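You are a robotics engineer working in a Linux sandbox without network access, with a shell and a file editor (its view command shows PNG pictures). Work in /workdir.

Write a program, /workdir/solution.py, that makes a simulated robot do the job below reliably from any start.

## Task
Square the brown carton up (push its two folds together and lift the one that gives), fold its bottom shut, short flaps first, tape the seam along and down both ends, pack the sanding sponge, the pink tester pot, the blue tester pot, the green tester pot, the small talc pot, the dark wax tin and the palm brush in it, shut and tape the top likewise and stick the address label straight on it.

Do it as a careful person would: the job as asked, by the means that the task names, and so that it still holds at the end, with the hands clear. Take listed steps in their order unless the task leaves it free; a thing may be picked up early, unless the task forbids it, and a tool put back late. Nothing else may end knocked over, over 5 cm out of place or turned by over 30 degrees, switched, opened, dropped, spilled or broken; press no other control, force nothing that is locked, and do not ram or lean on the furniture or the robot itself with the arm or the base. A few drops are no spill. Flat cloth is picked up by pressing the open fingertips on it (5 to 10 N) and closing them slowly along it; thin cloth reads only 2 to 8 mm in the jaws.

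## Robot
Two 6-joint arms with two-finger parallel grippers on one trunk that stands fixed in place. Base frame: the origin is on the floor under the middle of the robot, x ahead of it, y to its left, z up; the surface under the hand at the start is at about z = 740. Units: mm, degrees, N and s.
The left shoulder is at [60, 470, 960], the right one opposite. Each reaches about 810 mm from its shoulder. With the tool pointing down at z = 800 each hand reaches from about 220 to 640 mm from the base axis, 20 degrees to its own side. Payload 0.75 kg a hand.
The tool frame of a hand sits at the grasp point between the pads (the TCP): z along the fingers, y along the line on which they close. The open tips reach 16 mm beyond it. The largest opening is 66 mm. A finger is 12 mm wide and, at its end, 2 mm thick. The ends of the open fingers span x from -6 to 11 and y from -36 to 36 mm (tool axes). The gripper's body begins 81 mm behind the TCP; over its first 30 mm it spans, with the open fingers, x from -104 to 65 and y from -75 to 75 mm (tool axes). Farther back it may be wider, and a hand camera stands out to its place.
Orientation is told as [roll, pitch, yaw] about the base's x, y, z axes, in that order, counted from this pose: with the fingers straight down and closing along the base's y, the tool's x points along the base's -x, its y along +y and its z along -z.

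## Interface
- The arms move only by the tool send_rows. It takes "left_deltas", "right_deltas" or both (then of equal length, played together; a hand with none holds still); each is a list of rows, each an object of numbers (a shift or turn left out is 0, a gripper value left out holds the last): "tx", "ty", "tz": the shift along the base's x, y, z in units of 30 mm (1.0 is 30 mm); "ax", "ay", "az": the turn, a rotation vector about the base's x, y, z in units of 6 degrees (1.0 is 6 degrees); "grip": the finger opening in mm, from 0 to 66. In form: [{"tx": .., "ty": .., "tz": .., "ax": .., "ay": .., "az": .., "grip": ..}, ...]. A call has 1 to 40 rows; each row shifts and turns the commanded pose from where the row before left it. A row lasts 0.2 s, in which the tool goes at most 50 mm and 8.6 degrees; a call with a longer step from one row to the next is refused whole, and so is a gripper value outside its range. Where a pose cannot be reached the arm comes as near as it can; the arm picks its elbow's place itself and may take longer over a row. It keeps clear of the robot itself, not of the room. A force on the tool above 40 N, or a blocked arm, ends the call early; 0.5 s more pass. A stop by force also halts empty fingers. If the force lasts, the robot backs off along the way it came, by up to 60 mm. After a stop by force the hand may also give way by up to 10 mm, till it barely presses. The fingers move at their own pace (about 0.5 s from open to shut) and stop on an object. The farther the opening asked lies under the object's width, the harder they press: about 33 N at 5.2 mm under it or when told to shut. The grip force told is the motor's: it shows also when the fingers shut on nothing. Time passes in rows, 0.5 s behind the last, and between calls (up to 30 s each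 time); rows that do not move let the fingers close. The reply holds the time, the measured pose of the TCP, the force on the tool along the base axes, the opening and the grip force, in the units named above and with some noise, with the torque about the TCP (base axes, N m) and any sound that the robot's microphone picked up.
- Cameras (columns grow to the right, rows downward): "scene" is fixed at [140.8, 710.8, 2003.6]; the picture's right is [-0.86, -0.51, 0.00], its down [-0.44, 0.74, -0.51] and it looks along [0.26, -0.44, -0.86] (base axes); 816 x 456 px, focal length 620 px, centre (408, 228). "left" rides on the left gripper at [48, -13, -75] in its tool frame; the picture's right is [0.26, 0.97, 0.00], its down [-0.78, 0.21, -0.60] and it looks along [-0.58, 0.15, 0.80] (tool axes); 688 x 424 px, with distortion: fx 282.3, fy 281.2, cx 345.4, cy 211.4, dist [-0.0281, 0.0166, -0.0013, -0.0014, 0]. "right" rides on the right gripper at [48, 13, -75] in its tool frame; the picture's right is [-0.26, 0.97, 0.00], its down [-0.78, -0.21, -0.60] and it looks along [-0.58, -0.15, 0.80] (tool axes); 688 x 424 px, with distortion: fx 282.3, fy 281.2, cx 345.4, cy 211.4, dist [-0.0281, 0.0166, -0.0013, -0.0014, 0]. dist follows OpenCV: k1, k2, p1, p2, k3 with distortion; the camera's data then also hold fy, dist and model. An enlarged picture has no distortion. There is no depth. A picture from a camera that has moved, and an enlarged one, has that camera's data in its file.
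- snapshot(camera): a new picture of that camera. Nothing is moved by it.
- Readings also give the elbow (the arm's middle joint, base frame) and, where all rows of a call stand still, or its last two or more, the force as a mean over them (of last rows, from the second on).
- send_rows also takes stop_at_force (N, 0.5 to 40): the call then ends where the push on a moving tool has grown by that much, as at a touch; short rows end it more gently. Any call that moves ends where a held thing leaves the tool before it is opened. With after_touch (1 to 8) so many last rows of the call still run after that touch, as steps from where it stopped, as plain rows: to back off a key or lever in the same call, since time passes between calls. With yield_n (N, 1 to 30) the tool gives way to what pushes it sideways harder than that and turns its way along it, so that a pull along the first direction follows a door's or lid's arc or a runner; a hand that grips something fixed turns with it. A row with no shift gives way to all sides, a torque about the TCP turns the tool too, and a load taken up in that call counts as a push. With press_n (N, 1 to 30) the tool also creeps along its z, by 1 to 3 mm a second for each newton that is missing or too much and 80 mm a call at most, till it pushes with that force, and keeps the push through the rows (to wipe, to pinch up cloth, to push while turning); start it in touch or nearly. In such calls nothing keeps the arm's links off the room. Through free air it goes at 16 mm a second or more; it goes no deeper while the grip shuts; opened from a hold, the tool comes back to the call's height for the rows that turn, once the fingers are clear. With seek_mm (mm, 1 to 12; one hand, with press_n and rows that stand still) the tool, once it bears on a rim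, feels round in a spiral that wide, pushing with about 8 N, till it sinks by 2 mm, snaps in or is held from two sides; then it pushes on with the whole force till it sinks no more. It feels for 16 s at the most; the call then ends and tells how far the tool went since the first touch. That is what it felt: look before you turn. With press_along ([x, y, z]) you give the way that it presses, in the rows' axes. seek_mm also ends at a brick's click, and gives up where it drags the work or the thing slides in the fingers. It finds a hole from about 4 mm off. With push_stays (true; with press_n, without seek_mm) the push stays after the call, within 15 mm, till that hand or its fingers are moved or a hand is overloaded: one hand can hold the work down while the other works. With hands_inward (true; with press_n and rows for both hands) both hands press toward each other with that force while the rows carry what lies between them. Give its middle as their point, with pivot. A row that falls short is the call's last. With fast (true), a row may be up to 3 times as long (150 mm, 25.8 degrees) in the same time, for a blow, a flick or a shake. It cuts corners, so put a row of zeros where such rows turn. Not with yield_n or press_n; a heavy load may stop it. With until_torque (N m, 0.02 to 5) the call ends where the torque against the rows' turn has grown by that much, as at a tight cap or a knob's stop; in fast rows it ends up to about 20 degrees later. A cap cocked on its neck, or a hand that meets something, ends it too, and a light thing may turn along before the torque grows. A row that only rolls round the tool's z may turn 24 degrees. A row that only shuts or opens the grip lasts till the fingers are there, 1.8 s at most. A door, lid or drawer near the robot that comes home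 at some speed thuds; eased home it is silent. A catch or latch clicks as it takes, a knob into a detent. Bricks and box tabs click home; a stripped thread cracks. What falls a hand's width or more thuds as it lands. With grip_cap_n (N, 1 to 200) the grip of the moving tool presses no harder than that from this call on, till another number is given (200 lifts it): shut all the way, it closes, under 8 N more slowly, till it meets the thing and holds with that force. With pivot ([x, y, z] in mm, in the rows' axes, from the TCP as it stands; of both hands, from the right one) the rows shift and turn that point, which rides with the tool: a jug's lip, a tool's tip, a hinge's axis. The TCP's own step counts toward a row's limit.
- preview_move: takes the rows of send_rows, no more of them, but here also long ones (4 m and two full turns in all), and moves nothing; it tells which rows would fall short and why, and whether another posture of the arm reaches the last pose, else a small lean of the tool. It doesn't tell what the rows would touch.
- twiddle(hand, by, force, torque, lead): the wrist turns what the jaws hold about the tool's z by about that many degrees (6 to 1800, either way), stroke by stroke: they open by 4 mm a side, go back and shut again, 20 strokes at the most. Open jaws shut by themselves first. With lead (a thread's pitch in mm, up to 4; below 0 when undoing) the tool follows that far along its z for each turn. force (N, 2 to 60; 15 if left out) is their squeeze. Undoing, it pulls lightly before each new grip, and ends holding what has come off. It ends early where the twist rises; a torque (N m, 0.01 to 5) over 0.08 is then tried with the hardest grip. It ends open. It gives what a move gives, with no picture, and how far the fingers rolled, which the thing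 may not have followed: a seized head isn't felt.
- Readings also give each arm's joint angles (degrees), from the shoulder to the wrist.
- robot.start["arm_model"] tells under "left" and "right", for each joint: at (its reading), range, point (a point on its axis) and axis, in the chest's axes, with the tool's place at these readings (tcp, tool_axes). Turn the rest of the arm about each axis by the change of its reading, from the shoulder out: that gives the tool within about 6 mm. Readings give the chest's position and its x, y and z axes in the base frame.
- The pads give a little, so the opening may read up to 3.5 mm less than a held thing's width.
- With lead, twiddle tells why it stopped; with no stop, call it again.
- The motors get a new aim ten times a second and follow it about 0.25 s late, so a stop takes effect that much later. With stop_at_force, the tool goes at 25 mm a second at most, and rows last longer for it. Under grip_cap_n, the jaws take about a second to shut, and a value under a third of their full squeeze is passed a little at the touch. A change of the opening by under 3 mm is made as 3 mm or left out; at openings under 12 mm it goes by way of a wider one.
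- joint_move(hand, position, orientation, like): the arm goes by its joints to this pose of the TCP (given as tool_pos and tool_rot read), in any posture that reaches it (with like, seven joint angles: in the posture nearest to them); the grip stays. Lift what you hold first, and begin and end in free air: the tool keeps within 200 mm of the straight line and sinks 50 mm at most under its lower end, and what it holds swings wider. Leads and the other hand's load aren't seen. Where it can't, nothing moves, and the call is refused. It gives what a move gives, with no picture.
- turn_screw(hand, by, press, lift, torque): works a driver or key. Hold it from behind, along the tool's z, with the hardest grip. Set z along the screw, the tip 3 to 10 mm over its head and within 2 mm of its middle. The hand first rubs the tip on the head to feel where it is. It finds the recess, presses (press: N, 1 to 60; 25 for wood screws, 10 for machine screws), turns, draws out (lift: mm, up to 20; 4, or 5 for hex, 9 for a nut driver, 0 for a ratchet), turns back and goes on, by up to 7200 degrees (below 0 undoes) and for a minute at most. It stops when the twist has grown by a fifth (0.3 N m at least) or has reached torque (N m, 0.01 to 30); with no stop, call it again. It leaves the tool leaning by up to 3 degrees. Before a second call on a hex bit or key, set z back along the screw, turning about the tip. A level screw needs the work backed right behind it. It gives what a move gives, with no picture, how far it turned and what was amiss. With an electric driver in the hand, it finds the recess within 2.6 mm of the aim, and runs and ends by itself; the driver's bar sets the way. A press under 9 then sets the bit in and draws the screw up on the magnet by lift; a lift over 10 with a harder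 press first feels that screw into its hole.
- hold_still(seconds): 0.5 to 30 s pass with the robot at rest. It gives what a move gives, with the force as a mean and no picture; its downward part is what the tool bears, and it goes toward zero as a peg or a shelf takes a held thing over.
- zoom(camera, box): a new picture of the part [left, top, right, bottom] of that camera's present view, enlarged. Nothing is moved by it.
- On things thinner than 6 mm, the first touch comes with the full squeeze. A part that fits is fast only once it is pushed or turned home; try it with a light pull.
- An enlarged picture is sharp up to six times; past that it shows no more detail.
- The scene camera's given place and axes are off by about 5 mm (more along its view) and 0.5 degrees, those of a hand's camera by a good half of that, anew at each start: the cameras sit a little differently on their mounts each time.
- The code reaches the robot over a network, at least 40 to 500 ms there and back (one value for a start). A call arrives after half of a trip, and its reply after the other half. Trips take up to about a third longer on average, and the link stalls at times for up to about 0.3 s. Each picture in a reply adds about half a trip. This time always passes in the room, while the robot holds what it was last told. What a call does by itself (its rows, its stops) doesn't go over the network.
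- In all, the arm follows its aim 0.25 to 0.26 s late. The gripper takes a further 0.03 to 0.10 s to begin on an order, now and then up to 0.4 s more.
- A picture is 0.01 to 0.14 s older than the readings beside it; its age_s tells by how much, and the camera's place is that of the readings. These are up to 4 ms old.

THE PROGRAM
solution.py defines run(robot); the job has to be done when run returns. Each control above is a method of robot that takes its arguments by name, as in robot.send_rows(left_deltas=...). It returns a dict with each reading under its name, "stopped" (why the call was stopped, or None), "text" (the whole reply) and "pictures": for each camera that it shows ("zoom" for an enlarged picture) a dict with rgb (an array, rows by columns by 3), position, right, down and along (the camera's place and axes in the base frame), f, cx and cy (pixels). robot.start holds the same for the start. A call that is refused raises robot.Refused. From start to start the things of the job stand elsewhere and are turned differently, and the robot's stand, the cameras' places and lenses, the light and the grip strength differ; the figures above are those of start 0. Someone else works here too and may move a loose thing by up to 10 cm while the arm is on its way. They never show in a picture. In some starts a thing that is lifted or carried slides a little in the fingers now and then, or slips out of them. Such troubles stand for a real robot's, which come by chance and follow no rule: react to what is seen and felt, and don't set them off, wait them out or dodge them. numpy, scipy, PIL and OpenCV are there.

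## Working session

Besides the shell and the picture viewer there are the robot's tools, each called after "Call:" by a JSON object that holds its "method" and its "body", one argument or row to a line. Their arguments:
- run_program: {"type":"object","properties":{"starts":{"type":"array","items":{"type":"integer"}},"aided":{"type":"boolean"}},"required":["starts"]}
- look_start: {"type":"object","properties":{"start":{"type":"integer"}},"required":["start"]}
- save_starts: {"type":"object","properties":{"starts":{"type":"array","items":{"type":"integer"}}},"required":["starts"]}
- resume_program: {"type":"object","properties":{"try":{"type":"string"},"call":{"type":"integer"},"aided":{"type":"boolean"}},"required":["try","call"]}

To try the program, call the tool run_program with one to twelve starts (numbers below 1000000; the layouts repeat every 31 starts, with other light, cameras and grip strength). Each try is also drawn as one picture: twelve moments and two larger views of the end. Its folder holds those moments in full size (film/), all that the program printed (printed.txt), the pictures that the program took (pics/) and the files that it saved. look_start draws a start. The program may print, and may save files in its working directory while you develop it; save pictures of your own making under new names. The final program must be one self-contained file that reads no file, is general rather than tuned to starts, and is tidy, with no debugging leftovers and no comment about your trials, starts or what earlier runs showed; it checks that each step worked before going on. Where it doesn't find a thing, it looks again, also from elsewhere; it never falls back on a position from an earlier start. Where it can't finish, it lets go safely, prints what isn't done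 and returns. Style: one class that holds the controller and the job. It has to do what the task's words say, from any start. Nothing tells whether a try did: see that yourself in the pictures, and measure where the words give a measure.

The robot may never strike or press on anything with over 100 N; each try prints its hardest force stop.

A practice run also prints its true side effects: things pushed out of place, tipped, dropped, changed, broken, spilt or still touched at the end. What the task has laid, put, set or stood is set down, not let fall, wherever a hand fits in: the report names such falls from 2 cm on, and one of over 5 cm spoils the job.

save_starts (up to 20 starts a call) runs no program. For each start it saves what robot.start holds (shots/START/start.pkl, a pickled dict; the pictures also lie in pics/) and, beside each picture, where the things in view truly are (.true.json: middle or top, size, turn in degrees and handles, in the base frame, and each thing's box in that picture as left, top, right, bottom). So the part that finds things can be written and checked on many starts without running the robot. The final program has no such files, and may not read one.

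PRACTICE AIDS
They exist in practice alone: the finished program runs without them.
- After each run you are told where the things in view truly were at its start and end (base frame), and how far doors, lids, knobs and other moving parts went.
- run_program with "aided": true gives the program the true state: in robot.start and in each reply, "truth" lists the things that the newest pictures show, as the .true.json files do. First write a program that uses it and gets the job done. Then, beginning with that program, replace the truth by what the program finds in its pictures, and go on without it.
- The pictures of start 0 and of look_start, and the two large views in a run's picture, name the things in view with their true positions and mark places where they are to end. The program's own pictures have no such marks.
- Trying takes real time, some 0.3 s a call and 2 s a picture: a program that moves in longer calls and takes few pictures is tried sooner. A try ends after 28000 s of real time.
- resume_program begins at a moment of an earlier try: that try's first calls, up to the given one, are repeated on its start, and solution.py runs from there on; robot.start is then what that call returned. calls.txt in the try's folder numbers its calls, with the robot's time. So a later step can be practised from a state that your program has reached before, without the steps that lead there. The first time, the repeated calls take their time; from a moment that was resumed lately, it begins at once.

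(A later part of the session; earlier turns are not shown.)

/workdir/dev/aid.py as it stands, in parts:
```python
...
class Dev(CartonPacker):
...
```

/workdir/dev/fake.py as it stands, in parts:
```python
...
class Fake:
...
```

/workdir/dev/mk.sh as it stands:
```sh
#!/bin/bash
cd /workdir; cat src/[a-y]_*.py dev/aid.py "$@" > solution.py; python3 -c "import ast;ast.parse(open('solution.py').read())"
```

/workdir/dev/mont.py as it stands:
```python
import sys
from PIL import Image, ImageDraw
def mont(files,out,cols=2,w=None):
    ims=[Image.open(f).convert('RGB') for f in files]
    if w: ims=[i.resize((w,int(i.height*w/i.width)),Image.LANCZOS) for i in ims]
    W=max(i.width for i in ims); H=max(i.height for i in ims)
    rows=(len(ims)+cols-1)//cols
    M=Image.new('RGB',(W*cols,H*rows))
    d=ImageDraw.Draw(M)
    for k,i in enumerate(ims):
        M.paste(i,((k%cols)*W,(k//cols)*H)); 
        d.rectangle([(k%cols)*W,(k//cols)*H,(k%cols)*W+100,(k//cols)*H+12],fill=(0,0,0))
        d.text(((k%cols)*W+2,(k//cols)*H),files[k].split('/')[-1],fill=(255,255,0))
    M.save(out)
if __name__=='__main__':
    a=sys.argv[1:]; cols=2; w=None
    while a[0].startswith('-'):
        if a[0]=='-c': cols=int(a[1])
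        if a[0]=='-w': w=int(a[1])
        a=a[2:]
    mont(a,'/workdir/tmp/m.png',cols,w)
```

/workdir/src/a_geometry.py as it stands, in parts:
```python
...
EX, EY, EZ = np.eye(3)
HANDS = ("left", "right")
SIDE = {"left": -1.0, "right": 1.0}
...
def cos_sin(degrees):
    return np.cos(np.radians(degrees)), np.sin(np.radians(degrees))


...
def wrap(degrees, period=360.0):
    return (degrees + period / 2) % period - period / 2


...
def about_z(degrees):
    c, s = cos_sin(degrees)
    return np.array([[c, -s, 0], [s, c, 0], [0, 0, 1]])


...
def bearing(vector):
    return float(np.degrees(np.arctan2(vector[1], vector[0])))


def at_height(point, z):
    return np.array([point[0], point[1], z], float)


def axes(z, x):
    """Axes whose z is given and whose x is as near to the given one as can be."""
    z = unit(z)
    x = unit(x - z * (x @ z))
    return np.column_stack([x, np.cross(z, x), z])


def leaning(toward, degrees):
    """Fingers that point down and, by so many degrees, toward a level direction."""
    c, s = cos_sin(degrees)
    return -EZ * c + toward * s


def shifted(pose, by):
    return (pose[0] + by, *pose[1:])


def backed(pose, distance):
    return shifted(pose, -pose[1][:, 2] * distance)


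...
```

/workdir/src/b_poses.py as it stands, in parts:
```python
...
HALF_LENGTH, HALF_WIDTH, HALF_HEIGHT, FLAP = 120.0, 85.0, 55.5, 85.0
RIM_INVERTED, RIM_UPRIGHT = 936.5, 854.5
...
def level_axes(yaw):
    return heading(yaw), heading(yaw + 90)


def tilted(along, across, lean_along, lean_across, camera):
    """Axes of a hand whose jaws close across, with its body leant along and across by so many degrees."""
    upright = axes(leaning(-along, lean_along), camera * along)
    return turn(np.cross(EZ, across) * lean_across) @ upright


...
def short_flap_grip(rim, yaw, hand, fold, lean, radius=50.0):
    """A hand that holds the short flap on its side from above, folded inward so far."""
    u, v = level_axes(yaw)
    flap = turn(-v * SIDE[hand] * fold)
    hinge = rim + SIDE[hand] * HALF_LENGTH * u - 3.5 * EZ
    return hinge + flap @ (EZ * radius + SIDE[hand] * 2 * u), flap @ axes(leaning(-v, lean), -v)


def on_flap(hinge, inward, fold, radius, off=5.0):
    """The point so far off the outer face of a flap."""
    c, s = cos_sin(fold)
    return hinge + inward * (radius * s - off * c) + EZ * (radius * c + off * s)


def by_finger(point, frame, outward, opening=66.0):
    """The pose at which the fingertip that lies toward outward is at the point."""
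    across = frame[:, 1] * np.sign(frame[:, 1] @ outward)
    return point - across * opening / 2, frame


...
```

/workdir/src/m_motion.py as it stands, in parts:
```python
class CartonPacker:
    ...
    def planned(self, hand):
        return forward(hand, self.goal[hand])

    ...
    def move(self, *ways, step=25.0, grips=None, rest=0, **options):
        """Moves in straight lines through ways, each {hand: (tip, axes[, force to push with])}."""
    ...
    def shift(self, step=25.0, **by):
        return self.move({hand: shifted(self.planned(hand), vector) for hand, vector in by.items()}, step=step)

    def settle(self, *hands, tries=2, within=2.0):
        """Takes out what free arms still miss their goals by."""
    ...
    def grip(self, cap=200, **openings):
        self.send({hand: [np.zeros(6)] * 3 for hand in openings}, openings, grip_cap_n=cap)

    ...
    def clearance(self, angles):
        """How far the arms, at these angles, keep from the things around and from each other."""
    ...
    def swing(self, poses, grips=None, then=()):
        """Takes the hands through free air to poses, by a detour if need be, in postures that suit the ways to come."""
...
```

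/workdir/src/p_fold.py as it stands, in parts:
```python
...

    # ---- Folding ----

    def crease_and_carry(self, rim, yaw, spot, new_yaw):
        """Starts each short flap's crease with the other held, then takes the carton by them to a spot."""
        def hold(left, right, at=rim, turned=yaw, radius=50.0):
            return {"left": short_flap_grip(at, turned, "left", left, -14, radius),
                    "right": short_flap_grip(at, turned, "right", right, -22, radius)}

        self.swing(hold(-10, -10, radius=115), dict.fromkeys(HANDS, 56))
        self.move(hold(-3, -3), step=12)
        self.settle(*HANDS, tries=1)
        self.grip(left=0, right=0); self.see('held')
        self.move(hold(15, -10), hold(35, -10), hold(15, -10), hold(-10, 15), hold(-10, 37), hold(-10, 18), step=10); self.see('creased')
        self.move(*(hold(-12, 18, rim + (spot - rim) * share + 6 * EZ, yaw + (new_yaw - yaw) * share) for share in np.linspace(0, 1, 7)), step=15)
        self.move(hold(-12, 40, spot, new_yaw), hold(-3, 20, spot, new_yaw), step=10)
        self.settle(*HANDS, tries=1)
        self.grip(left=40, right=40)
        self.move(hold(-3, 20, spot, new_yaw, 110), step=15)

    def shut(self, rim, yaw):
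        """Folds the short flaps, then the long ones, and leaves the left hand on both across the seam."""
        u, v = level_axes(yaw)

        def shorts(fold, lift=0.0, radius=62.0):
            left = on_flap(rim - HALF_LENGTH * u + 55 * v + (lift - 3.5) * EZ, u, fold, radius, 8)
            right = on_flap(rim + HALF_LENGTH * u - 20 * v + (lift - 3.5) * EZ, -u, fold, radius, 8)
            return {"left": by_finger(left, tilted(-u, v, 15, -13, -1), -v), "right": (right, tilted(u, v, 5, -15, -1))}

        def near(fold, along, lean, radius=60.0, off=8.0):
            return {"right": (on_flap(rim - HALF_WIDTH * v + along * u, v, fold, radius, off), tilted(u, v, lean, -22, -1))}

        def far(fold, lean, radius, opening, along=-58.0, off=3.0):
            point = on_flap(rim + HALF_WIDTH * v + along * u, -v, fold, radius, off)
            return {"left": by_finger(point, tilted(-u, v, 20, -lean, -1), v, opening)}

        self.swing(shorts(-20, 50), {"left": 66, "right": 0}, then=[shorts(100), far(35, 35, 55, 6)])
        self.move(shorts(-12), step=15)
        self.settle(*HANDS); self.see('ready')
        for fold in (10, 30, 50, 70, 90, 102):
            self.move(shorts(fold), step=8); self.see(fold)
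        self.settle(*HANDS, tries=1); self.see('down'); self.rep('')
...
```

```bash
cd /workdir && grep -n "zoom" runs/039_start9/calls.txt | head -12; for r in 029 030 031 032; do echo == $r; tail -n 22 runs/${r}_start9/solution.py | cut -c1-220; cat runs/${r}_start9/printed.txt | cut -c1-170 | head -40; done
```

```text
24:24 52.1 s zoom
28:28 61.2 s zoom
36:36 74.8 s zoom
43:43 87.7 s zoom
50:50 95.9 s zoom
52:52 103.7 s zoom
58:58 114.4 s zoom
65:65 129.4 s zoom
67:67 130.8 s zoom
69:69 132.3 s zoom
71:71 133.7 s zoom
73:73 135.4 s zoom
== 029
    return tip(np.array([c[0],c[1],H])+s*120*u+V*v+M@(EZ*r+s*2*u),M@frame(-EZ*ct-v*st,-v))
def leanR(u,s,tilt):
    ct,st=cs(tilt); return frame(-EZ*ct-s*u*st,s*u)
def longs(x,H):
    c,u=x.c.copy(),x.u; c[2]=H; v=np.cross(EZ,u)
    def T(a,tilt,U,out=0,r=62):
        ca,sa=cs(a); D={}
        for h in HANDS:
            s=SIDE[h]; p=c+s*v*(85-r*sa+10*ca+out)+EZ*(r*ca+4*sa)+s*u*U
            D[h]=tip(p,leanR(u,s,tilt),0)
        return D
    x.path([shifted(T(0,48,30,30),EZ*50),T(0,48,0,28)]); x.fix({h:t[:2] for h,t in T(0,48,0,25).items()})
    for a,t,U in ((0,48,0),(10,48,0),(20,48,0),(30,47,5),(45,45,10),(60,42,20),(75,38,30),(90,35,40)):
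        x.path([T(a,t,U)],step=8,pad=1); see(x,a)
    rep(x,'down')
    x.by(left=[0,0,-8],right=[0,0,-8],step=4); see(x,'press'); rep(x,'')
    x.path([{'left':tip(c-50*u-10*v+EZ*16,leanR(u,-1,35))},{'left':tip(c-50*u+EZ*16,leanR(u,-1,35),66)}],pad=2,step=8); see(x,'open')
    x.by(left=[0,0,-24],step=4); x.by(right=u*60+EZ*80); see(x,'held'); rep(x,'')
def run(robot):
    x=X(robot); x.verbose=False
    see(x,'start')
    longs(x,936.5)
 >> start [364.  26. 881.] yaw -85 up V- tilt 0 th 89.7 fb0 bb0 lb70 rb64  
 >> 0 [364.  24. 881.] yaw -92 up V- tilt 0 th 91.5 fb2 bb2 lb70 rb63  
 >> 10 [366.  21. 881.] yaw -94 up V- tilt 0 th 90.3 fb4 bb6 lb70 rb64  
 >> 20 [368.  16. 881.] yaw -97 up V- tilt 0 th 90.2 fb5 bb6 lb70 rb64  
 >> 30 [366.  11. 881.] yaw -101 up V- tilt 0 th 90.2 fb5 bb6 lb70 rb64  
 >> 45 [368.   4. 881.] yaw -105 up V- tilt 0 th 90.2 fb5 bb6 lb70 rb64  
 >> 60 [364.  -1. 881.] yaw -109 up V- tilt 0 th 89.7 fb6 bb5 lb70 rb64  
 >> 75 [365.  -6. 881.] yaw -113 up V- tilt 0 th 89.7 fb6 bb5 lb70 rb64  
 >> 90 [367.  -9. 881.] yaw -115 up V- tilt 0 th 89.8 fb6 bb5 lb70 rb64  
down t 170.7 L [284.4  34.5 963.3] R [451.1 -49.8 976.6] d 187 [-20.1, 4.0, 15.2] [23.5, 0.5, 20.0] None
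 >> press [368.  -9. 881.] yaw -115 up V- tilt 0 th 89.8 fb6 bb5 lb70 rb64  
 t 172.0 L [286.1  34.5 961.4] R [452.6 -53.7 967.5] d 188 [-20.7, 4.1, 24.1] [21.8, -4.0, 18.8] None
 >> open [413.  -3. 881.] yaw -141 up V- tilt 0 th 90.4 fb4 bb5 lb70 rb64  stopped in row 6 (right hand): the arm was blocked (hand on something 
 >> held [413.  -5. 881.] yaw -142 up V- tilt 0 th 90.1 fb2 ft-1 bb1 lb70 rb64  
 t 177.5 L [312.2  59.8 941.2] R [ 469.4 -125.8 1027.8] d 258 [0.0, -0.1, 3.9] [1.1, 1.5, -5.4] None
== 030
    x.by(left=[0,0,-8],right=[0,0,-8],step=4); see(x,'press'); rep(x,'')
    x.path([{'left':tip(c-50*u-10*v+EZ*16,leanR(u,-1,35))},{'left':tip(c-50*u+EZ*16,leanR(u,-1,35),66)}],pad=2,step=8); see(x,'open')
    x.by(left=[0,0,-24],step=4); x.by(right=u*60+EZ*80); see(x,'held'); rep(x,'')
def run(robot):
    x=X(robot); x.verbose=False
    see(x,'start')
    c,u=x.c.copy(),x.u; c[2]=933
    def T(a,tilt,r=62):
        ca,sa=cs(a); D={}
        for h in HANDS:
            s=SIDE[h]; p=c+s*u*(120-r*sa+6*ca)+EZ*(r*ca+6*sa); ct,st=cs(tilt)
            D[h]=tip(p,frame(-EZ*ct-s*u*st,-s*u),40)
        return D
    swing(x,shifted(T(50,30),EZ*70)); x.path([T(50,30)]); x.fix({h:t[:2] for h,t in T(50,30).items()})
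    x.path([T(a,t) for a,t in ((70,30),(90,30),(110,25),(125,18))],step=10,pad=2); see(x,'125')
    robot.hold_still(seconds=20)
    x.path([T(a,t) for a,t in ((110,25),(90,30),(55,30))],step=10); see(x,'rest')
    x.path([T(a,t) for a,t in ((70,30),(90,30),(110,25),(125,18))],step=10,pad=2)
    for a,t in ((140,10),(155,3),(170,0),(180,0)):
        x.path([T(a,t)],step=6,pad=2); see(x,a); rep(x,'')
    x.path([T(a,t) for a,t in ((155,3),(140,10),(110,25),(90,30),(55,30))],step=10); see(x,'rest')
    robot.hold_still(seconds=10); see(x,'rest')
 >> start [364.  26. 881.] yaw -85 up V- tilt 0 th 89.7 fb0 bb0 lb70 rb64  
 >> 125 [364.  25. 881.] yaw -85 up V- tilt 0 th 89.5 fb0 lb126 rb118  
 >> rest [365.  26. 881.] yaw -85 up V- tilt 0 th 88.9 fb0 bb0 lb74 rb71  
 >> 140 [365.  26. 881.] yaw -85 up V- tilt 0 th 88.8 lb139 lt-0 rb134  
 t 195.8 L [352.3 100.7 897.3] R [363.1 -49.9 897.2] d 151 [-4.7, 4.4, 1.5] [-7.4, -6.4, 0.5] None
 >> 155 [365.  26. 881.] yaw -85 up V- tilt 0 th 88.8 lb155 lt-0 rb152 rt0 (4) 
 t 197.7 L [350.6 112.9 885.9] R [363.4 -62.5 886.3] d 176 [-5.2, 4.1, 1.0] [-7.9, -6.1, -0.5] None
 >> 170 [363.  26. 881.] yaw -85 up V- tilt 0 th 89.0 lb164 lt-0 rb162 rt0 (4) 
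 t 199.6 L [347.3 120.4 881.3] R [363.  -70.3 882.2] d 191 [1.5, -5.8, 1.5] [-0.7, 5.4, 5.1] None
 >> 180 [355.  26. 881.] yaw -85 up V- tilt 0 th 89.3 lb163 lt-0 rb161 rt0 (4) 
 t 201.2 L [340.5 120.3 881.2] R [355.3 -70.  881.6] d 191 [8.4, -22.6, 8.2] [5.9, 20.6, 9.6] None
 >> rest [362.  26. 881.] yaw -85 up V- tilt 0 th 89.2 fb0 bb0 lb96 rb95  
 >> rest [362.  26. 881.] yaw -85 up V- tilt 0 th 89.2 fb0 bb0 lb96 rb95  
== 031
    return tip(np.array([c[0],c[1],H])+s*120*u+V*v+M@(EZ*r+s*2*u),M@frame(-EZ*ct-v*st,-v))
def leanR(u,s,tilt):
    ct,st=cs(tilt); return frame(-EZ*ct-s*u*st,s*u)
def longs(x,H):
    c,u=x.c.copy(),x.u; c[2]=H; v=np.cross(EZ,u)
    def T(a,tilt,U,out=0,r=62):
        ca,sa=cs(a); D={}
        for h in HANDS:
            s=SIDE[h]; p=c+s*v*(85-r*sa+10*ca+out)+EZ*(r*ca+4*sa)+s*u*U
            D[h]=tip(p,leanR(u,s,tilt),0)
        return D
    x.by(left=[0,20,70],right=[0,-20,70]); swing(x,shifted(T(0,48,30,35),EZ*60)); x.path([T(0,48,0,35)]); x.fix({h:t[:2] for h,t in T(0,48,0,30).items()})
    for a,t,U in ((0,48,-12),(15,48,-10),(30,47,0),(45,45,10),(60,42,20),(75,38,30),(90,35,40)):
        x.path([T(a,t,U)],step=8,pad=1); see(x,a)
    rep(x,'down')
    x.by(left=[0,0,-8],right=[0,0,-8],step=4); see(x,'press'); rep(x,'')
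    x.path([{'left':tip(c-50*u-10*v+EZ*16,leanR(u,-1,35))},{'left':tip(c-50*u+EZ*16,leanR(u,-1,35),66)}],pad=2,step=8); see(x,'open')
    x.by(left=[0,0,-24],step=4); x.by(right=u*60+EZ*80); see(x,'held'); rep(x,'')
def run(robot):
    x=X(robot); x.verbose=False
    see(x,'start')
    longs(x,936.5)
 >> start [361.  26. 881.] yaw -85 up V- tilt 0 th 89.2 fb0 bb0 lb96 rb95  
 >> 0 [362.  24. 881.] yaw -89 up V- tilt 0 th 92.1 fb15 bb12 lb96 rb95  
 >> 15 [360.  22. 881.] yaw -95 up V- tilt 0 th 92.1 fb25 bb16 lb96 rb95  
 >> 30 [351.  21. 881.] yaw -98 up V- tilt 0 th 88.1 fb36 bb16 lb96 rb95  
 >> 45 [338.  24. 881.] yaw -107 up V- tilt 0 th 87.7 fb57 bb15 lb96 rb95  
 >> 60 [307.  52. 882.] yaw -118 up V- tilt 1 th 87.7 fb32 bb4 lb96 rb95  
 >> 75 [308.  53. 881.] yaw -119 up V- tilt 0 th 87.7 fb32 bb4 lb96 rb95  
 >> 90 [308.  53. 881.] yaw -119 up V- tilt 0 th 87.7 fb33 bb4 lb96 rb95  
down t 229.6 L [358.   69.6 953.4] R [366.7 -22.5 940.8] d 93 [-1.9, 0.5, 3.4] [10.4, 9.1, 0.9] None
 >> press [305.  58. 882.] yaw -117 up V- tilt 1 th 87.7 fb40 bb5 lb96 rb95  
 t 230.8 L [359.4  70.9 947.2] R [365.2 -22.3 934.9] d 94 [0.5, -0.8, 6.4] [10.0, 9.0, 1.9] None
 >> open [308.  57. 882.] yaw -118 up V- tilt 0 th 88.7 fb32 bb4 lb96 rb95  
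 >> held [308.  56. 881.] yaw -118 up V- tilt 0 th 88.6 fb32 bb4 lb118 lt-0 rb95  
 t 236.8 L [382.4  83.7 942.2] R [ 369.   -80.1 1009.7] d 178 [0.5, -0.3, 6.1] [1.5, 1.3, -4.2] None
== 032
def longs(x,H):
    c,u=x.c.copy(),x.u; c[2]=H; v=np.cross(EZ,u)
    def far(a,tilt,U,out=0,r=64):
        ca,sa=cs(a); return tip(c+v*(85-r*sa+12*ca+out)+EZ*(r*ca+4*sa)+u*U,leanR(u,1,tilt),0)
    def near(a,U,r=60,off=33):
        ca,sa=cs(a); return tip(c-v*(85-r*sa+4*ca-off)+EZ*(r*ca+4*sa)+u*U,leanR(u,-1,30))
    x.by(left=[0,20,70],right=[0,-20,70])
    T={'left':(*near(0,-40,125,2),60),'right':far(0,42,40,35,120)}
    swing(x,T); x.fix({h:t[:2] for h,t in T.items()})
    T={'left':near(0,-20,48,2),'right':far(0,42,10,35)}
    x.path([T],step=15); x.fix({h:t[:2] for h,t in T.items()},n=1); x.grip(left=0); see(x,'held')
    for a,t,U in ((0,42,10),(20,42,10),(45,42,20),(70,38,35),(90,35,50)):
        x.path([{'right':far(a,t,U,r=64-a/9)}],step=8,pad=1); see(x,a)
    x.by(right=[0,0,-14],step=4); see(x,'press'); rep(x,'')
    x.grip(left=66)
    for a,U in ((0,-25),(20,-30),(45,-40),(70,-50),(90,-55)):
        x.path([{'left':near(a,U,r=62-a/9)}],step=8,pad=1); see(x,a)
    x.by(left=[0,0,-14],step=4); x.by(right=u*60+EZ*80); see(x,'held'); rep(x,'')
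def run(robot):
    x=X(robot); x.verbose=False
    see(x,'start')
    longs(x,936.5)
 >> start [361.  27. 881.] yaw -85 up V- tilt 0 th 89.2 fb0 bb0 lb96 lt-0 rb95  
  !! swing no IK right [ 497.4  -12.3 1068.4] [None, None]
  !! IK right 4 [ 497.4  -12.3 1068.4] None
  !! IK right 0 [ 504.1   -7.7 1064.1] None
  !! IK right 0 [ 509.8   -4.  1057.4] None
  !! IK right 0 [ 507.3   -0.4 1049.9] None
  !! IK right 0 [ 511.6   28.9 1014.6] None
 >> held [367.  21. 882.] yaw -88 up V- tilt 1 th 87.7 fb-1 bb0 lb96 rb95  
  !! IK right 0 [ 504.2   26.8 1014.3] None
 >> 0 [361.  16. 882.] yaw -90 up V- tilt 0 th 87.7 fb-2 bb8 lb96 rb95  
 >> 20 [357.  12. 882.] yaw -91 up V- tilt 1 th 87.7 fb-1 bb15 lb96 rb95  
 >> 45 [353.   8. 881.] yaw -93 up V- tilt 0 th 87.7 fb-1 bb32 lb96 rb95  
 >> 70 [351.   7. 881.] yaw -93 up V- tilt 0 th 87.7 fb-1 bb48 lb96 rb95  
 >> 90 [351.   7. 881.] yaw -93 up V- tilt 0 th 87.7 fb-1 bb67 lb96 rb95  
 >> press [351.   7. 881.] yaw -93 up V- tilt 0 th 87.7 fb-1 bb77 lb96 rb95  
 t 226.4 L [261.3  33.1 983.1] R [382.7 -31.6 953. ] d 141 [-2.6, -1.1, 3.8] [5.6, 4.8, 7.3] None
 >> 0 [351.   7. 881.] yaw -94 up V- tilt 0 th 87.7 fb4 bb78 lb96 rb95  
 >> 20 [357.   6. 881.] yaw -97 up V- tilt 0 th 88.0 fb9 bb78 lb96 rb95  
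 >> 45 [371.   6. 881.] yaw -105 up V- tilt 0 th 89.1 fb11 bb80 lb96 rb95  
 >> 70 [383.   3. 881.] yaw -112 up V- tilt 0 th 90.7 fb5 bb81 lb96 rb95  
 >> 90 [385.   3. 881.] yaw -113 up V- tilt 0 th 90.9 fb2 bb82 lb96 rb95  
 >> held [389.  -4. 881.] yaw -112 up V- tilt 0 th 87.7 fb1 bb48 lb96 rb95  
 t 240.6 L [358.1  73.4 960.7] R [ 383.4  -92.  1012.1] d 175 [-0.1, -0.7, 21.1] [0.9, 1.0, -5.5] None
```

```bash
cd /workdir && python3 - <<'E'
s=open('src/p_fold.py').read()
i=s.index('    # ---- Folding ----')
s=s[:i]+'''    # ---- Folding ----

    def crease_short_flaps(self, rim, yaw, spot):
        """Takes the carton by its short flaps to a spot and starts the crease of each."""
        def hold(hand, fold, at=spot, turned=-90.0, radius=50.0):
            return {hand: short_flap_grip(at, turned, hand, fold, -14, radius)}

        def both(fold, *args):
            return {**hold("left", fold, *args), **hold("right", fold, *args)}

        self.swing(both(-10, rim, yaw, 115), dict.fromkeys(HANDS, 56))
        self.move(both(-3, rim, yaw), step=12)
        self.settle(*HANDS, tries=1)
        self.grip(left=0, right=0); self.see('held')
        self.move(*(both(-3, rim + (spot - rim) * share + 5 * EZ, yaw + (-90 - yaw) * share) for share in (0, 0.5, 1)), both(-3), step=15)
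        self.move({**hold("left", 15), **hold("right", -14)}, hold("left", 30), hold("left", 42), hold("left", 18), step=10)
        self.grip(left=30)
        self.move(hold("left", 18, radius=110), shifted_way(hold("left", -20, radius=110), 30 * EZ + 40 * EY), step=20); self.see('left')
        self.move(*(hold("right", fold) for fold in (0, 15, 30, 42, 18)), step=10)
        self.grip(right=30)
        self.move(hold("right", 18, radius=110), shifted_way(hold("right", -20, radius=110), 30 * EZ - 40 * EY), step=20); self.see('right')

    def tuck_short_flaps(self, rim, yaw):
        """Bends both short flaps so far in that they spring back no higher than level."""
        u, _ = level_axes(yaw)

        def push(fold, lean, off=6.0, lift=0.0):
            return {hand: (on_flap(rim + SIDE[hand] * HALF_LENGTH * u + (lift - 3.5) * EZ, -SIDE[hand] * u, fold, 62, off),
                           axes(leaning(-SIDE[hand] * u, lean), -SIDE[hand] * u)) for hand in HANDS}

        bends = [push(*args) for args in ((15, 35), (30, 33), (50, 30), (70, 30), (90, 30), (110, 25), (125, 18), (140, 10), (155, 3), (168, 0))]
        self.swing(push(10, 35, 30, 50), dict.fromkeys(HANDS, 40), then=bends)
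        self.move(push(10, 35, 20), step=15)
        self.settle(*HANDS); self.see('ready')
        self.move(*bends[:3], step=8); self.see('50')
        self.move(*bends[3:], step=8, rest=8); self.see('in')
        self.move(*bends[-2:3:-1], push(70, 30, 25), push(50, 30, 25, 60), step=15); self.see('rest')

    def shut_long_flaps(self, rim, yaw, spot, new_yaw):
        """Carries the carton by its long flaps, folds them, and leaves the left hand on both across the seam."""
        def hold(at, turned, radius=52.0):
            u, v = level_axes(turned)
            return {"left": (at + HALF_WIDTH * v - 58 * u + radius * EZ, tilted(-u, v, 20, 0, -1)),
                    "right": (at - HALF_WIDTH * v + 58 * u + radius * EZ, tilted(u, v, 20, 0, -1))}

        carrying = [hold(rim + (spot - rim) * share + 5 * EZ, yaw + (new_yaw - yaw) * share) for share in np.linspace(0, 1, 7)]
        self.swing(hold(rim, yaw, 115), dict.fromkeys(HANDS, 56), then=carrying)
        self.move(hold(rim, yaw), step=12)
        self.settle(*HANDS, tries=1)
        self.grip(left=0, right=0); self.see('held')
        self.move(*carrying, hold(spot, new_yaw), step=15)
        self.settle(*HANDS, tries=1); self.see('carried')
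        u, v = level_axes(new_yaw)

        def near(fold, lean, radius, opening):
            point = on_flap(spot - HALF_WIDTH * v + 58 * u, v, fold, radius, 3)
            return {"right": by_finger(point, tilted(u, v, 20, lean, -1), -v, opening)}

        def far(fold, lean, radius, opening):
            point = on_flap(spot + HALF_WIDTH * v - 58 * u, -v, fold, radius, 3)
            return {"left": by_finger(point, tilted(-u, v, 20, -lean, -1), v, opening)}

        self.move(near(0, -5, 55, 50), step=12, grips={"right": 50})
        for fold, lean in ((20, -5), (40, -10), (55, -15)):
            self.move(near(fold, lean, 58, 50), step=8); self.see(fold)
        self.move(near(70, -15, 55, 50), step=8, rest=1)
        self.move(near(70, -15, 55, 0), step=12, grips={"right": 0}); self.see('closed')
        self.move(near(90, -15, 52, 0), step=8)
        self.move({"right": (*self.planned("right"), -10 * EZ)}, rest=2); self.see('pressed'); self.rep('')
        self.move(far(20, 20, 52, 6), far(35, 30, 54, 6), step=8); self.see('creased')
        self.move(far(35, 25, 58, 66), step=12, grips={"left": 66}); self.see('opened')
        for fold, lean, radius in ((55, 15, 56), (72, 5, 54), (90, 0, 52)):
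            self.move(far(fold, lean, radius, 66), step=8); self.see(fold)
        self.move({"left": (*self.planned("left"), -10 * EZ)}, rest=2)
        self.shift(right=80 * EZ + 30 * u - 40 * v); self.see('shut'); self.rep('')
'''
open('src/p_fold.py','w').write(s)
s=open('src/a_geometry.py').read()
s=s.replace('''def backed(''','''def shifted_way(way, by):
    return {hand: shifted(pose, by) for hand, pose in way.items()}


def backed(''')
open('src/a_geometry.py','w').write(s)
E
cat >> dev/aid.py <<'E'
def standing(x,H): return at_height(x.c,H), wrap(bearing(x.u)+60,180)-60
def block(x,half): x.blocks['carton']=(x.c.copy(),about_z(bearing(x.u)),np.array(half,float))
E
cat > dev/e.py <<'E'
def run(robot):
    x=Dev(robot,1500); x.see('start'); block(x,(125,90,140)); H=RIM_INVERTED
    x.crease_short_flaps(*standing(x,H),np.array([365,10,H])); block(x,(125,90,140))
    x.tuck_short_flaps(*standing(x,H))
    x.shut_long_flaps(*standing(x,H),np.array([410,0,H]),-32)
E
dev/mk.sh dev/e.py; cat > tmp/t.py <<'E'
exec(open('dev/fake.py').read())
class D(Dev):
    def see(x,tag='',*a,**k): print(tag,'clear %.0f'%x.clearance(x.goal),x.goal['left'].round(),x.goal['right'].round())
    def rep(*a): pass
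x=D(Fake([]),60); x.blocks.pop('table'); H=936.5; r=np.array([365,10,H])
x.crease_short_flaps(r,-90,r); x.tuck_short_flaps(r,-90); x.shut_long_flaps(r,-90,np.array([410,0,H]),-32); print(x.reading['time_s'])
E
python3 tmp/t.py
```

```text
held clear 107 [ 52.  11.  89. -10.  69.  55.] [ 54.  14.  85. -10.  71.  57.]
left clear 187 [37. -8. 99.  8. 66. 38.] [49.  7. 96. -2. 58. 52.]
  !! limit right [ 64.6  60.1  17.  -39.9 129.2  40.6]
right clear 253 [37. -8. 99.  8. 66. 38.] [40. -6. 96.  6. 66. 41.]
ready clear 194 [ 34.   4. 102.  34.  58. 110.] [ 37.   6.  99.  33.  57. 113.]
50 clear 115 [ 42.  12.  93.  26.  57. 121.] [ 44.  15.  89.  25.  57. 124.]
in clear 50 [ 50.  27.  84.  -0.  69. 140.] [ 51.  30.  79.   0.  71. 141.]
rest clear 139 [ 41.   8.  83.  24.  69. 126.] [ 43.  11.  80.  23.  69. 129.]
held clear 124 [  40.   32.   56. -165.  -79.  -51.] [ 58.  11.  89.  12.  64. 144.]
  !! limit left [  49.2   15.2   82.9 -186.5  -62.9   19.2]
carried clear 135 [  49.   15.   83. -187.  -63.   19.] [ 38.  38.  46.  19. 102.  73.]
20 clear 115 [  49.   15.   83. -187.  -63.   19.] [ 39.  49.  25.  21. 107.  76.]
40 clear 108 [  49.   15.   83. -187.  -63.   19.] [ 39.  47.  30.  22. 100.  74.]
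55 clear 108 [  49.   15.   83. -187.  -63.   19.] [39. 43. 40. 24. 90. 70.]
closed clear 122 [  49.   15.   83. -187.  -63.   19.] [38. 37. 55. 24. 82. 65.]
pressed clear 122 [  49.   15.   83. -187.  -63.   19.] [38. 38. 57. 24. 79. 64.]
  !! limit left [  64.2   27.7   70.3 -215.9  -81.3   32.1]
creased clear 62 [  64.   28.   70. -216.  -81.   32.] [38. 38. 57. 24. 79. 64.]
  !! limit left [  64.7   28.2   69.4 -214.5  -81.    32.7]
opened clear 50 [  66.   29.   68. -212.  -80.   34.] [38. 38. 57. 24. 79. 64.]
  !! limit left [  65.    28.6   68.6 -209.2  -78.1   34.1]
55 clear 51 [  64.   27.   71. -204.  -73.   34.] [38. 38. 57. 24. 79. 64.]
  !! limit left [  62.9   26.1   72.5 -201.   -70.6   34. ]
72 clear 55 [  61.   24.   76. -195.  -65.   33.] [38. 38. 57. 24. 79. 64.]
  !! limit left [  60.1   23.8   78.  -192.9  -62.1   32.1]
90 clear 59 [  59.   23.   80. -191.  -59.   31.] [38. 38. 57. 24. 79. 64.]
  !! limit left [  59.2   23.4   80.  -190.5  -59.1   31.2]
shut clear 111 [  59.   23.   80. -191.  -59.   31.] [33. 31. 53. 24. 91. 64.]
83.8
```

```bash
cd /workdir && sed -i 's/tilted(-u, v, 20, 0, -1)/tilted(-u, v, 20, 0, 1)/; s/tilted(-u, v, 20, -lean, -1)/tilted(-u, v, 20, -lean, 1)/; s/short_flap_grip(at, turned, hand, fold, -14, radius)/short_flap_grip(at, turned, hand, fold, -20, radius)/' src/p_fold.py && sed -i 's/\[365,10,H\]/[365,0,H]/' dev/e.py tmp/t.py && dev/mk.sh dev/e.py && python3 tmp/t.py
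```

```text
held clear 106 [ 55.  10.  91. -16.  66.  61.] [ 55.  10.  91. -16.  66.  61.]
left clear 176 [ 41. -10. 102.   1.  60.  44.] [ 51.   4. 101.  -9.  52.  58.]
right clear 247 [ 41. -10. 102.   1.  60.  44.] [ 41. -10. 102.   1.  60.  44.]
ready clear 194 [ 35.   5. 100.  34.  57. 111.] [ 35.   5. 100.  34.  57. 111.]
50 clear 115 [ 43.  13.  91.  26.  57. 123.] [ 43.  13.  91.  26.  57. 123.]
in clear 50 [ 50.  29.  81.   0.  70. 140.] [ 50.  29.  81.   0.  70. 140.]
rest clear 139 [ 42.  10.  81.  23.  69. 127.] [ 42.  10.  81.  23.  69. 127.]
held clear 124 [ 41.  34.  53.  15.  80. -50.] [ 57.  10.  91.  12.  63. 143.]
carried clear 129 [49. 15. 83. -7. 63. 19.] [ 38.  38.  46.  19. 102.  73.]
20 clear 108 [49. 15. 83. -7. 63. 19.] [ 39.  49.  25.  21. 107.  76.]
40 clear 104 [49. 15. 83. -7. 63. 19.] [ 39.  47.  30.  22. 100.  74.]
55 clear 106 [49. 15. 83. -7. 63. 19.] [39. 43. 40. 24. 90. 70.]
closed clear 122 [49. 15. 83. -7. 63. 19.] [38. 37. 55. 24. 82. 65.]
pressed clear 122 [49. 15. 83. -7. 63. 19.] [38. 38. 57. 24. 79. 64.]
creased clear 56 [ 64.  28.  70. -36.  81.  32.] [38. 38. 57. 24. 79. 64.]
opened clear 49 [ 66.  29.  68. -32.  80.  34.] [38. 38. 57. 24. 79. 64.]
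55 clear 52 [ 64.  27.  71. -24.  73.  34.] [38. 38. 57. 24. 79. 64.]
72 clear 56 [ 61.  24.  76. -15.  65.  33.] [38. 38. 57. 24. 79. 64.]
90 clear 56 [ 59.  23.  80. -11.  59.  31.] [38. 38. 57. 24. 79. 64.]
shut clear 98 [ 59.  23.  80. -11.  59.  31.] [33. 31. 53. 24. 91. 64.]
76.1
```

Call:
{"method": "resume_program", "body": {
  "try": "039_start9",
  "call": 43,
  "aided": true
}}

```text
start 9: the program ran to its end; ended at 177 s after 65 calls; force stops 0; side effects: kit carton back bottom is still touched; kit carton front bottom is still touched; picture: runs/041_start9/film.png
truly, at the start (base frame, mm): brown carton middle [427.0, 141.0, 742.0], turned -87.0 degrees; sanding sponge middle [427.0, 377.0, 752.0], turned 69.0 degrees; brown carton inside top [377.0, 139.0, 828.0], turned -87.0 degrees; pink tester pot middle [332.0, 340.0, 762.0], turned -96.0 degrees; blue tester pot middle [435.0, 478.0, 762.0], turned 137.0 degrees; green tester pot middle [331.0, 558.0, 762.0], turned 155.0 degrees; small talc pot middle [517.0, 519.0, 762.0], turned -69.0 degrees; dark wax tin middle [302.0, 414.0, 753.0], turned -56.0 degrees; palm brush middle [270.0, 278.0, 761.0], turned 70.0 degrees; address label middle [518.0, -369.0, 815.0], turned -87.0 degrees; brown carton back bottom flap middle [337.0, -34.0, 752.0], turned to 0.0 degrees (shut 90.0, open 0.0); brown carton front bottom flap middle [328.0, 136.0, 742.0], turned to 0.0 degrees (shut 90.0, open 0.0); brown carton left bottom flap middle [330.0, 171.0, 749.0], turned to 0.0 degrees (shut 90.0, open 0.0); brown carton back wall middle [436.0, -28.0, 752.0], turned to 178.0 degrees (shut 90.0, open 0.0); brown carton left wall middle [425.0, 176.0, 749.0], turned to 2.0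 degrees (shut 90.0, open 0.0); brown carton back top flap middle [534.0, -23.0, 752.0], turned to 0.0 degrees (shut 90.0, open 0.0)
truly, at the end (base frame, mm): brown carton middle [421.0, -93.0, 917.0], turned -32.0 degrees; sanding sponge middle [429.0, 385.0, 752.0], turned 67.0 degrees; brown carton inside top [458.0, -11.0, 961.0], turned -32.0 degrees; pink tester pot middle [332.0, 340.0, 762.0], turned -96.0 degrees; blue tester pot middle [435.0, 478.0, 762.0], turned 137.0 degrees; green tester pot middle [331.0, 558.0, 762.0], turned 155.0 degrees; small talc pot middle [517.0, 519.0, 762.0], turned -69.0 degrees; dark wax tin middle [302.0, 414.0, 753.0], turned -56.0 degrees; palm brush middle [270.0, 278.0, 761.0], turned 70.0 degrees; address label middle [518.0, -369.0, 815.0], turned -87.0 degrees; brown carton left bottom flap middle [392.0, 33.0, 939.0], turned to 92.2 degrees (shut 90.0, open 0.0); brown carton front bottom flap middle [395.0, -81.0, 1012.0], turned to -10.7 degrees (shut 90.0, open 0.0); brown carton left wall middle [367.0, 44.0, 879.0], turned to 92.1 degrees (shut 90.0, open 0.0); brown carton right bottom flap middle [517.0, -50.0, 985.0], turned to 89.9 degrees (shut 90.0, open 0.0); brown carton back bottom flap middle [474.0, 31.0, 968.0], turned to 84.4 degrees (shut 90.0, open 0.0); brown carton right wall middle [565.0, -81.0, 948.0], turned to 92.1 degrees (shut 90.0, open 0.0)
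truly, parts that move: brown carton back bottom flap turns from 90 (shut) to 0 (open) degrees: 0 at the start, 0 to 90.3 on the way, 84.4 at the end; brown carton front bottom flap turns from 90 (shut) to 0 (open) degrees: 0 at the start, -10.7 to 13 on the way, -10.7 at the end; brown carton left bottom flap turns from 90 (shut) to 0 (open) degrees: 0 at the start, -17.9 to 163.6 on the way, 92.2 at the end; brown carton back wall turns from 90 (shut) to 0 (open) degrees: 178 at the start, 45 to 178 on the way, 92.3 at the end; brown carton left wall turns from 90 (shut) to 0 (open) degrees: 2 at the start, 2 to 135 on the way, 92.1 at the end; brown carton back top flap turns from 90 (shut) to 0 (open) degrees: 0 at the start, 0 to 0 on the way, 0 at the end; brown carton left top flap turns from 90 (shut) to 0 (open) degrees: -0 at the start, -0 to -0 on the way, -0 at the end; brown carton right bottom flap turns from 90 (shut) to 0 (open) degrees: -9.2 at the start, -14.1 to 160.1 on the way, 89.9 at the end
 >> start [348.   7. 881.] yaw -88 V- tilt 0 th 85 fb1 bb-0 lb-5 rb-9 
 >> held [344.   9. 882.] yaw -88 V- tilt 0 th 88 fb1 bb-0 lb-1 rb-4 
 >> left [362.  -9. 885.] yaw -89 V- tilt 1 th 88 fb-1 bb-0 lb16 rb-14 
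 >> right [363.  -4. 881.] yaw -89 V- tilt 0 th 88 fb-1 bb-0 lb16 rb14 
 >> ready [363.  -4. 881.] yaw -89 V- tilt 0 th 88 fb-1 bb-0 lb16 rb14 
 >> 50 [365.  -6. 881.] yaw -89 V- tilt 0 th 89 fb-1 bb-0 lb48 rb44 
 >> in [363.  -5. 881.] yaw -89 V- tilt 0 th 88 lb164 lt-0 rb160 rt-0 
 >> rest [363.  -5. 881.] yaw -89 V- tilt 0 th 88 fb-1 bb-0 lb93 rb90 
 >> held [365.  -5. 881.] yaw -89 V- tilt 0 th 88 fb1 bb0 lb93 rb90 
 >> carried [414.  -1. 887.] yaw -34 V- tilt 1 th 89 fb2 bb3 lb93 rb90 
 >> 20 [425.  12. 885.] yaw -32 V- tilt 3 th 88 fb2 bb3 lb93 rb90 
 >> 40 [434.  20. 885.] yaw -31 V- tilt 2 th 88 fb8 bb4 lb93 rb90 
 >> 55 [439.  25. 885.] yaw -30 V- tilt 2 th 88 fb11 bb4 lb93 rb90 
 >> closed [450.  33. 885.] yaw -28 V- tilt 3 th 88 fb-6 bb5 lb92 rb90 
 >> pressed [452.  37. 886.] yaw -28 V- tilt 3 th 88 fb-8 bb6 lb92 rb90 
 t 164.9 l [427.9 128.3 990.2] err [22.  25.5  1.7] F [5.0, 4.7, 0.2] gap 2.8 r [453.4 -67.3 959.9] err [11.7 -8.6 20.4] F [-14.9, -16.5, 26.4] gap 3.1
 >> creased [456.  40. 896.] yaw -29 V- tilt 11 th 88 fb-0 bb27 lb92 rb90 
 >> opened [461.  51. 900.] yaw -30 V- tilt 28 th 88 fb11 bb32 lb92 rb90 
 >> 55 [461.  50. 899.] yaw -30 V- tilt 29 th 88 fb13 bb60 lb92 rb90 
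 >> 72 [460.  50. 899.] yaw -30 V- tilt 29 th 88 fb13 bb82 lb92 rb90 
 >> 90 [460.  50. 900.] yaw -30 V- tilt 29 th 88 fb13 bb90 lb92 rb90 
 >> shut [466. -18. 913.] yaw -32 V- tilt 17 th 92 fb-11 bb84 lb92 rb90 
 t 177.0 l [360.4  31.9 943.6] err [-0.5  1.2  4.1] F [-0.4, 0.3, 4.8] gap 65.9 r [ 444.1 -104.7 1006.8] err [ -1.9   3.8 -12.7] F [7.2, 7.0, -6.3] gap 2.9
```

```bash
cd /workdir && ls runs/041_start9/pics | grep png | tr '\n' ' ' && python3 dev/mont.py -c 3 -w 1500 $(ls runs/041_start9/pics/*zoom.png | sed -n '10,15p')
```

```text
056_zoom.png 057_scene.png 058_zoom.png 066_zoom.png 072_zoom.png 077_zoom.png 083_zoom.png 085_zoom.png 088_zoom.png 090_zoom.png 098_zoom.png 102_zoom.png 105_zoom.png 107_zoom.png 109_zoom.png 113_zoom.png 116_zoom.png 118_zoom.png 120_zoom.png 123_zoom.png 125_zoom.png 127_zoom.png 130_zoom.png 
```

View /workdir/tmp/m.png

```text
read_image /workdir/tmp/m.png failed: ret.returncode=1, ret.stderr=b'convert: the picture is 4500x1676 pixels; each side may be at most 4096\n'
```

```bash
cd /workdir && python3 dev/mont.py -c 3 -w 520 runs/041_start9/pics/{098,102,105,107,109,113}_zoom.png
```

```text
(no output)
```

View /workdir/tmp/m.png

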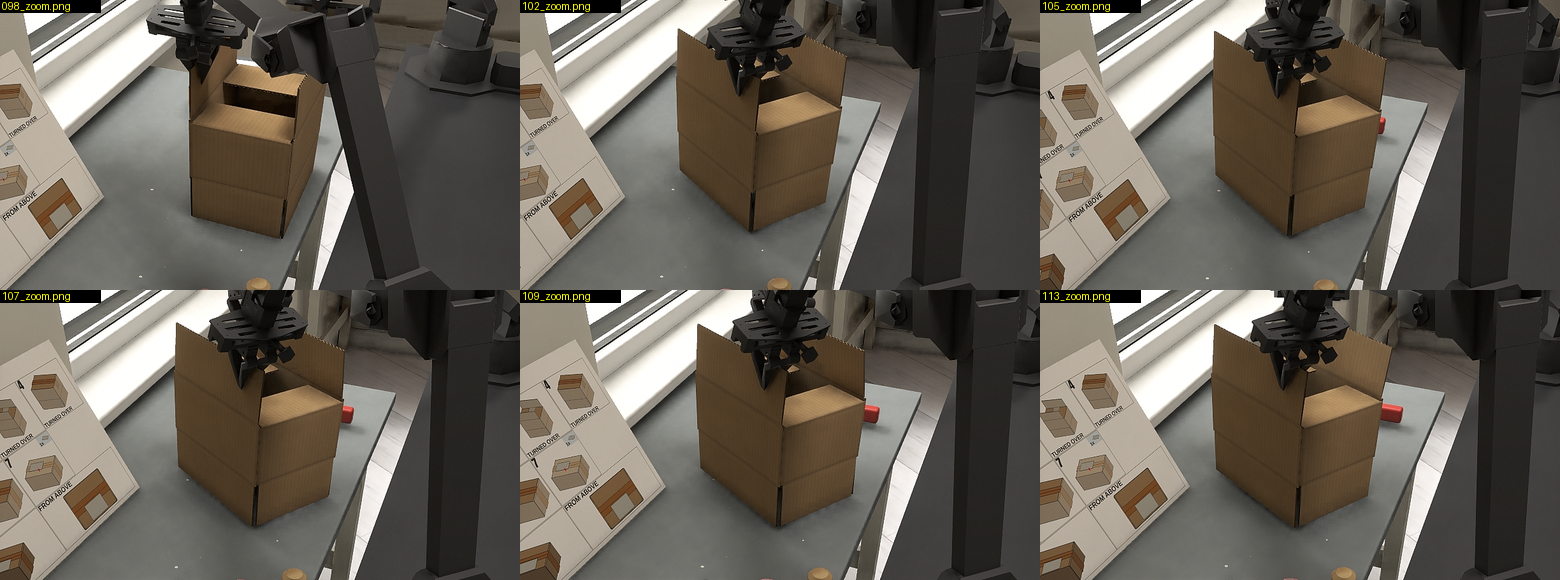

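```bash
cd /workdir && python3 - <<'E'
s=open('src/p_fold.py').read()
i=s.index('    def shut_long_flaps')
s=s[:i]+'''    def shut_long_flaps(self, rim, yaw, spot, new_yaw):
        """Carries the carton by its long flaps, folds them, and leaves the left hand on both across the seam."""
        def hold(at, turned, radius=32.0):
            u, v = level_axes(turned)
            return {"left": (at + HALF_WIDTH * v - 45 * u + radius * EZ, tilted(-u, v, 20, 0, 1)),
                    "right": (at - HALF_WIDTH * v + 58 * u + (radius + 15) * EZ, tilted(u, v, 20, 0, -1))}

        carrying = [hold(rim + (spot - rim) * share + 2 * EZ, yaw + (new_yaw - yaw) * share) for share in np.linspace(0, 1, 7)]
        self.swing(hold(rim, yaw, 110), dict.fromkeys(HANDS, 56), then=carrying)
        self.move(hold(rim, yaw), step=12)
        self.settle(*HANDS, tries=1)
        self.grip(left=0, right=0); self.see('held')
        self.move(*carrying, hold(spot, new_yaw), step=15)
        self.settle(*HANDS, tries=1); self.see('carried')
        u, v = level_axes(new_yaw)
        holding = self.planned("left")

        def near(fold, radius=70.0, off=3.0, effort=1.0):
            push = flap_force(v, fold, radius) * effort
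            return {"right": (on_flap(spot - HALF_WIDTH * v + 20 * u, v, fold, radius, off), tilted(u, v, 25, -17, -1), push),
                    "left": (*holding, -v * (push @ v))}

        def far(fold, lean, radius, opening, effort=1.0):
            point = on_flap(spot + HALF_WIDTH * v - 45 * u, -v, fold, radius, 3)
            return {"left": (*by_finger(point, tilted(-u, v, 20, -lean, 1), v, opening), flap_force(-v, fold, radius) * effort)}

        self.grip(right=40)
        self.move(near(0, 105, 0, 0), near(0, 105, 30, 0), near(0, 70, 20, 0), step=15)
        self.grip(right=0)
        self.settle("right")
        for fold in (0, 15, 30, 45, 60, 75, 90):
            self.move(near(fold), step=8); self.see(fold); self.rep('')
        self.move({"right": (*self.planned("right"), -18 * EZ)}, rest=2); self.see('pressed'); self.rep('')
        self.move(far(20, 20, 32, 6, 0), far(35, 35, 32, 6, 0), step=8); self.see('creased')
        self.grip(left=36)
        self.move(far(25, 20, 70, 36, 0), step=12); self.see('opened')
        for fold, lean in ((40, 15), (55, 10), (72, 5), (90, 0)):
            self.move(far(fold, lean, 68, 36), step=8); self.see(fold); self.rep('')
        self.move({"left": (*self.planned("left"), -24 * EZ), "right": self.planned("right")}, rest=2)
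        self.shift(right=80 * EZ + 30 * u - 40 * v); self.see('shut'); self.rep('')
'''
open('src/p_fold.py','w').write(s)
s=open('src/b_poses.py').read()
s=s.replace('''def by_finger(''','''def flap_force(inward, fold, radius):
    """The push that folds a long flap so far."""
    c, s = cos_sin(fold)
    return (inward * c - EZ * s) * (100 + 7.5 * fold) / radius


def by_finger(''')
open('src/b_poses.py','w').write(s)
E
cat > dev/e.py <<'E'
def run(robot):
    x=Dev(robot,1500); x.see('start'); block(x,(125,90,140)); H=RIM_INVERTED
    x.shut_long_flaps(*standing(x,H),np.array([410,0,H]),-32)
E
dev/mk.sh dev/e.py; python3 tmp/t.py | tail -19; grep -n zoom runs/041_start9/calls.txt | sed -n 8,18p
```

```text
rest clear 139 [ 42.  10.  81.  23.  69. 127.] [ 42.  10.  81.  23.  69. 127.]
held clear 116 [ 42.  36.  53.  15.  78. -50.] [ 57.  10.  92.  12.  62. 143.]
carried clear 116 [49. 18. 82. -6. 60. 19.] [ 38.  38.  47.  19. 101.  73.]
0 clear 114 [49. 18. 82. -6. 60. 19.] [38. 22. 72. 30. 80. 63.]
15 clear 101 [49. 18. 82. -6. 60. 19.] [39. 26. 67. 29. 82. 64.]
30 clear 88 [49. 18. 82. -6. 60. 19.] [39. 30. 61. 29. 82. 65.]
45 clear 79 [49. 18. 82. -6. 60. 19.] [40. 33. 57. 29. 83. 66.]
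60 clear 74 [49. 18. 82. -6. 60. 19.] [40. 36. 55. 29. 82. 66.]
75 clear 68 [49. 18. 82. -6. 60. 19.] [41. 38. 54. 29. 81. 66.]
90 clear 69 [49. 18. 82. -6. 60. 19.] [41. 40. 56. 30. 78. 65.]
pressed clear 69 [49. 18. 82. -6. 60. 19.] [41. 40. 56. 30. 78. 65.]
creased clear 7 [ 64.  31.  70. -40.  81.  32.] [41. 40. 56. 30. 78. 65.]
opened clear 46 [ 61.  27.  65. -27.  80.  29.] [41. 40. 56. 30. 78. 65.]
40 clear 44 [ 61.  27.  66. -23.  77.  30.] [41. 40. 56. 30. 78. 65.]
55 clear 39 [ 61.  27.  68. -19.  72.  31.] [41. 40. 56. 30. 78. 65.]
72 clear 29 [ 60.  26.  72. -15.  67.  31.] [41. 40. 56. 30. 78. 65.]
90 clear 21 [ 59.  26.  76. -10.  60.  30.] [41. 40. 56. 30. 78. 65.]
shut clear 55 [ 59.  26.  76. -10.  60.  30.] [36. 32. 54. 29. 89. 65.]
85.3
61:61 116.4 s zoom
66:66 123.0 s zoom
68:68 125.7 s zoom
70:70 132.1 s zoom
72:72 136.6 s zoom
79:79 149.3 s zoom
82:82 153.8 s zoom
85:85 156.4 s zoom
87:87 157.8 s zoom
89:89 159.1 s zoom
92:92 161.9 s zoom
```

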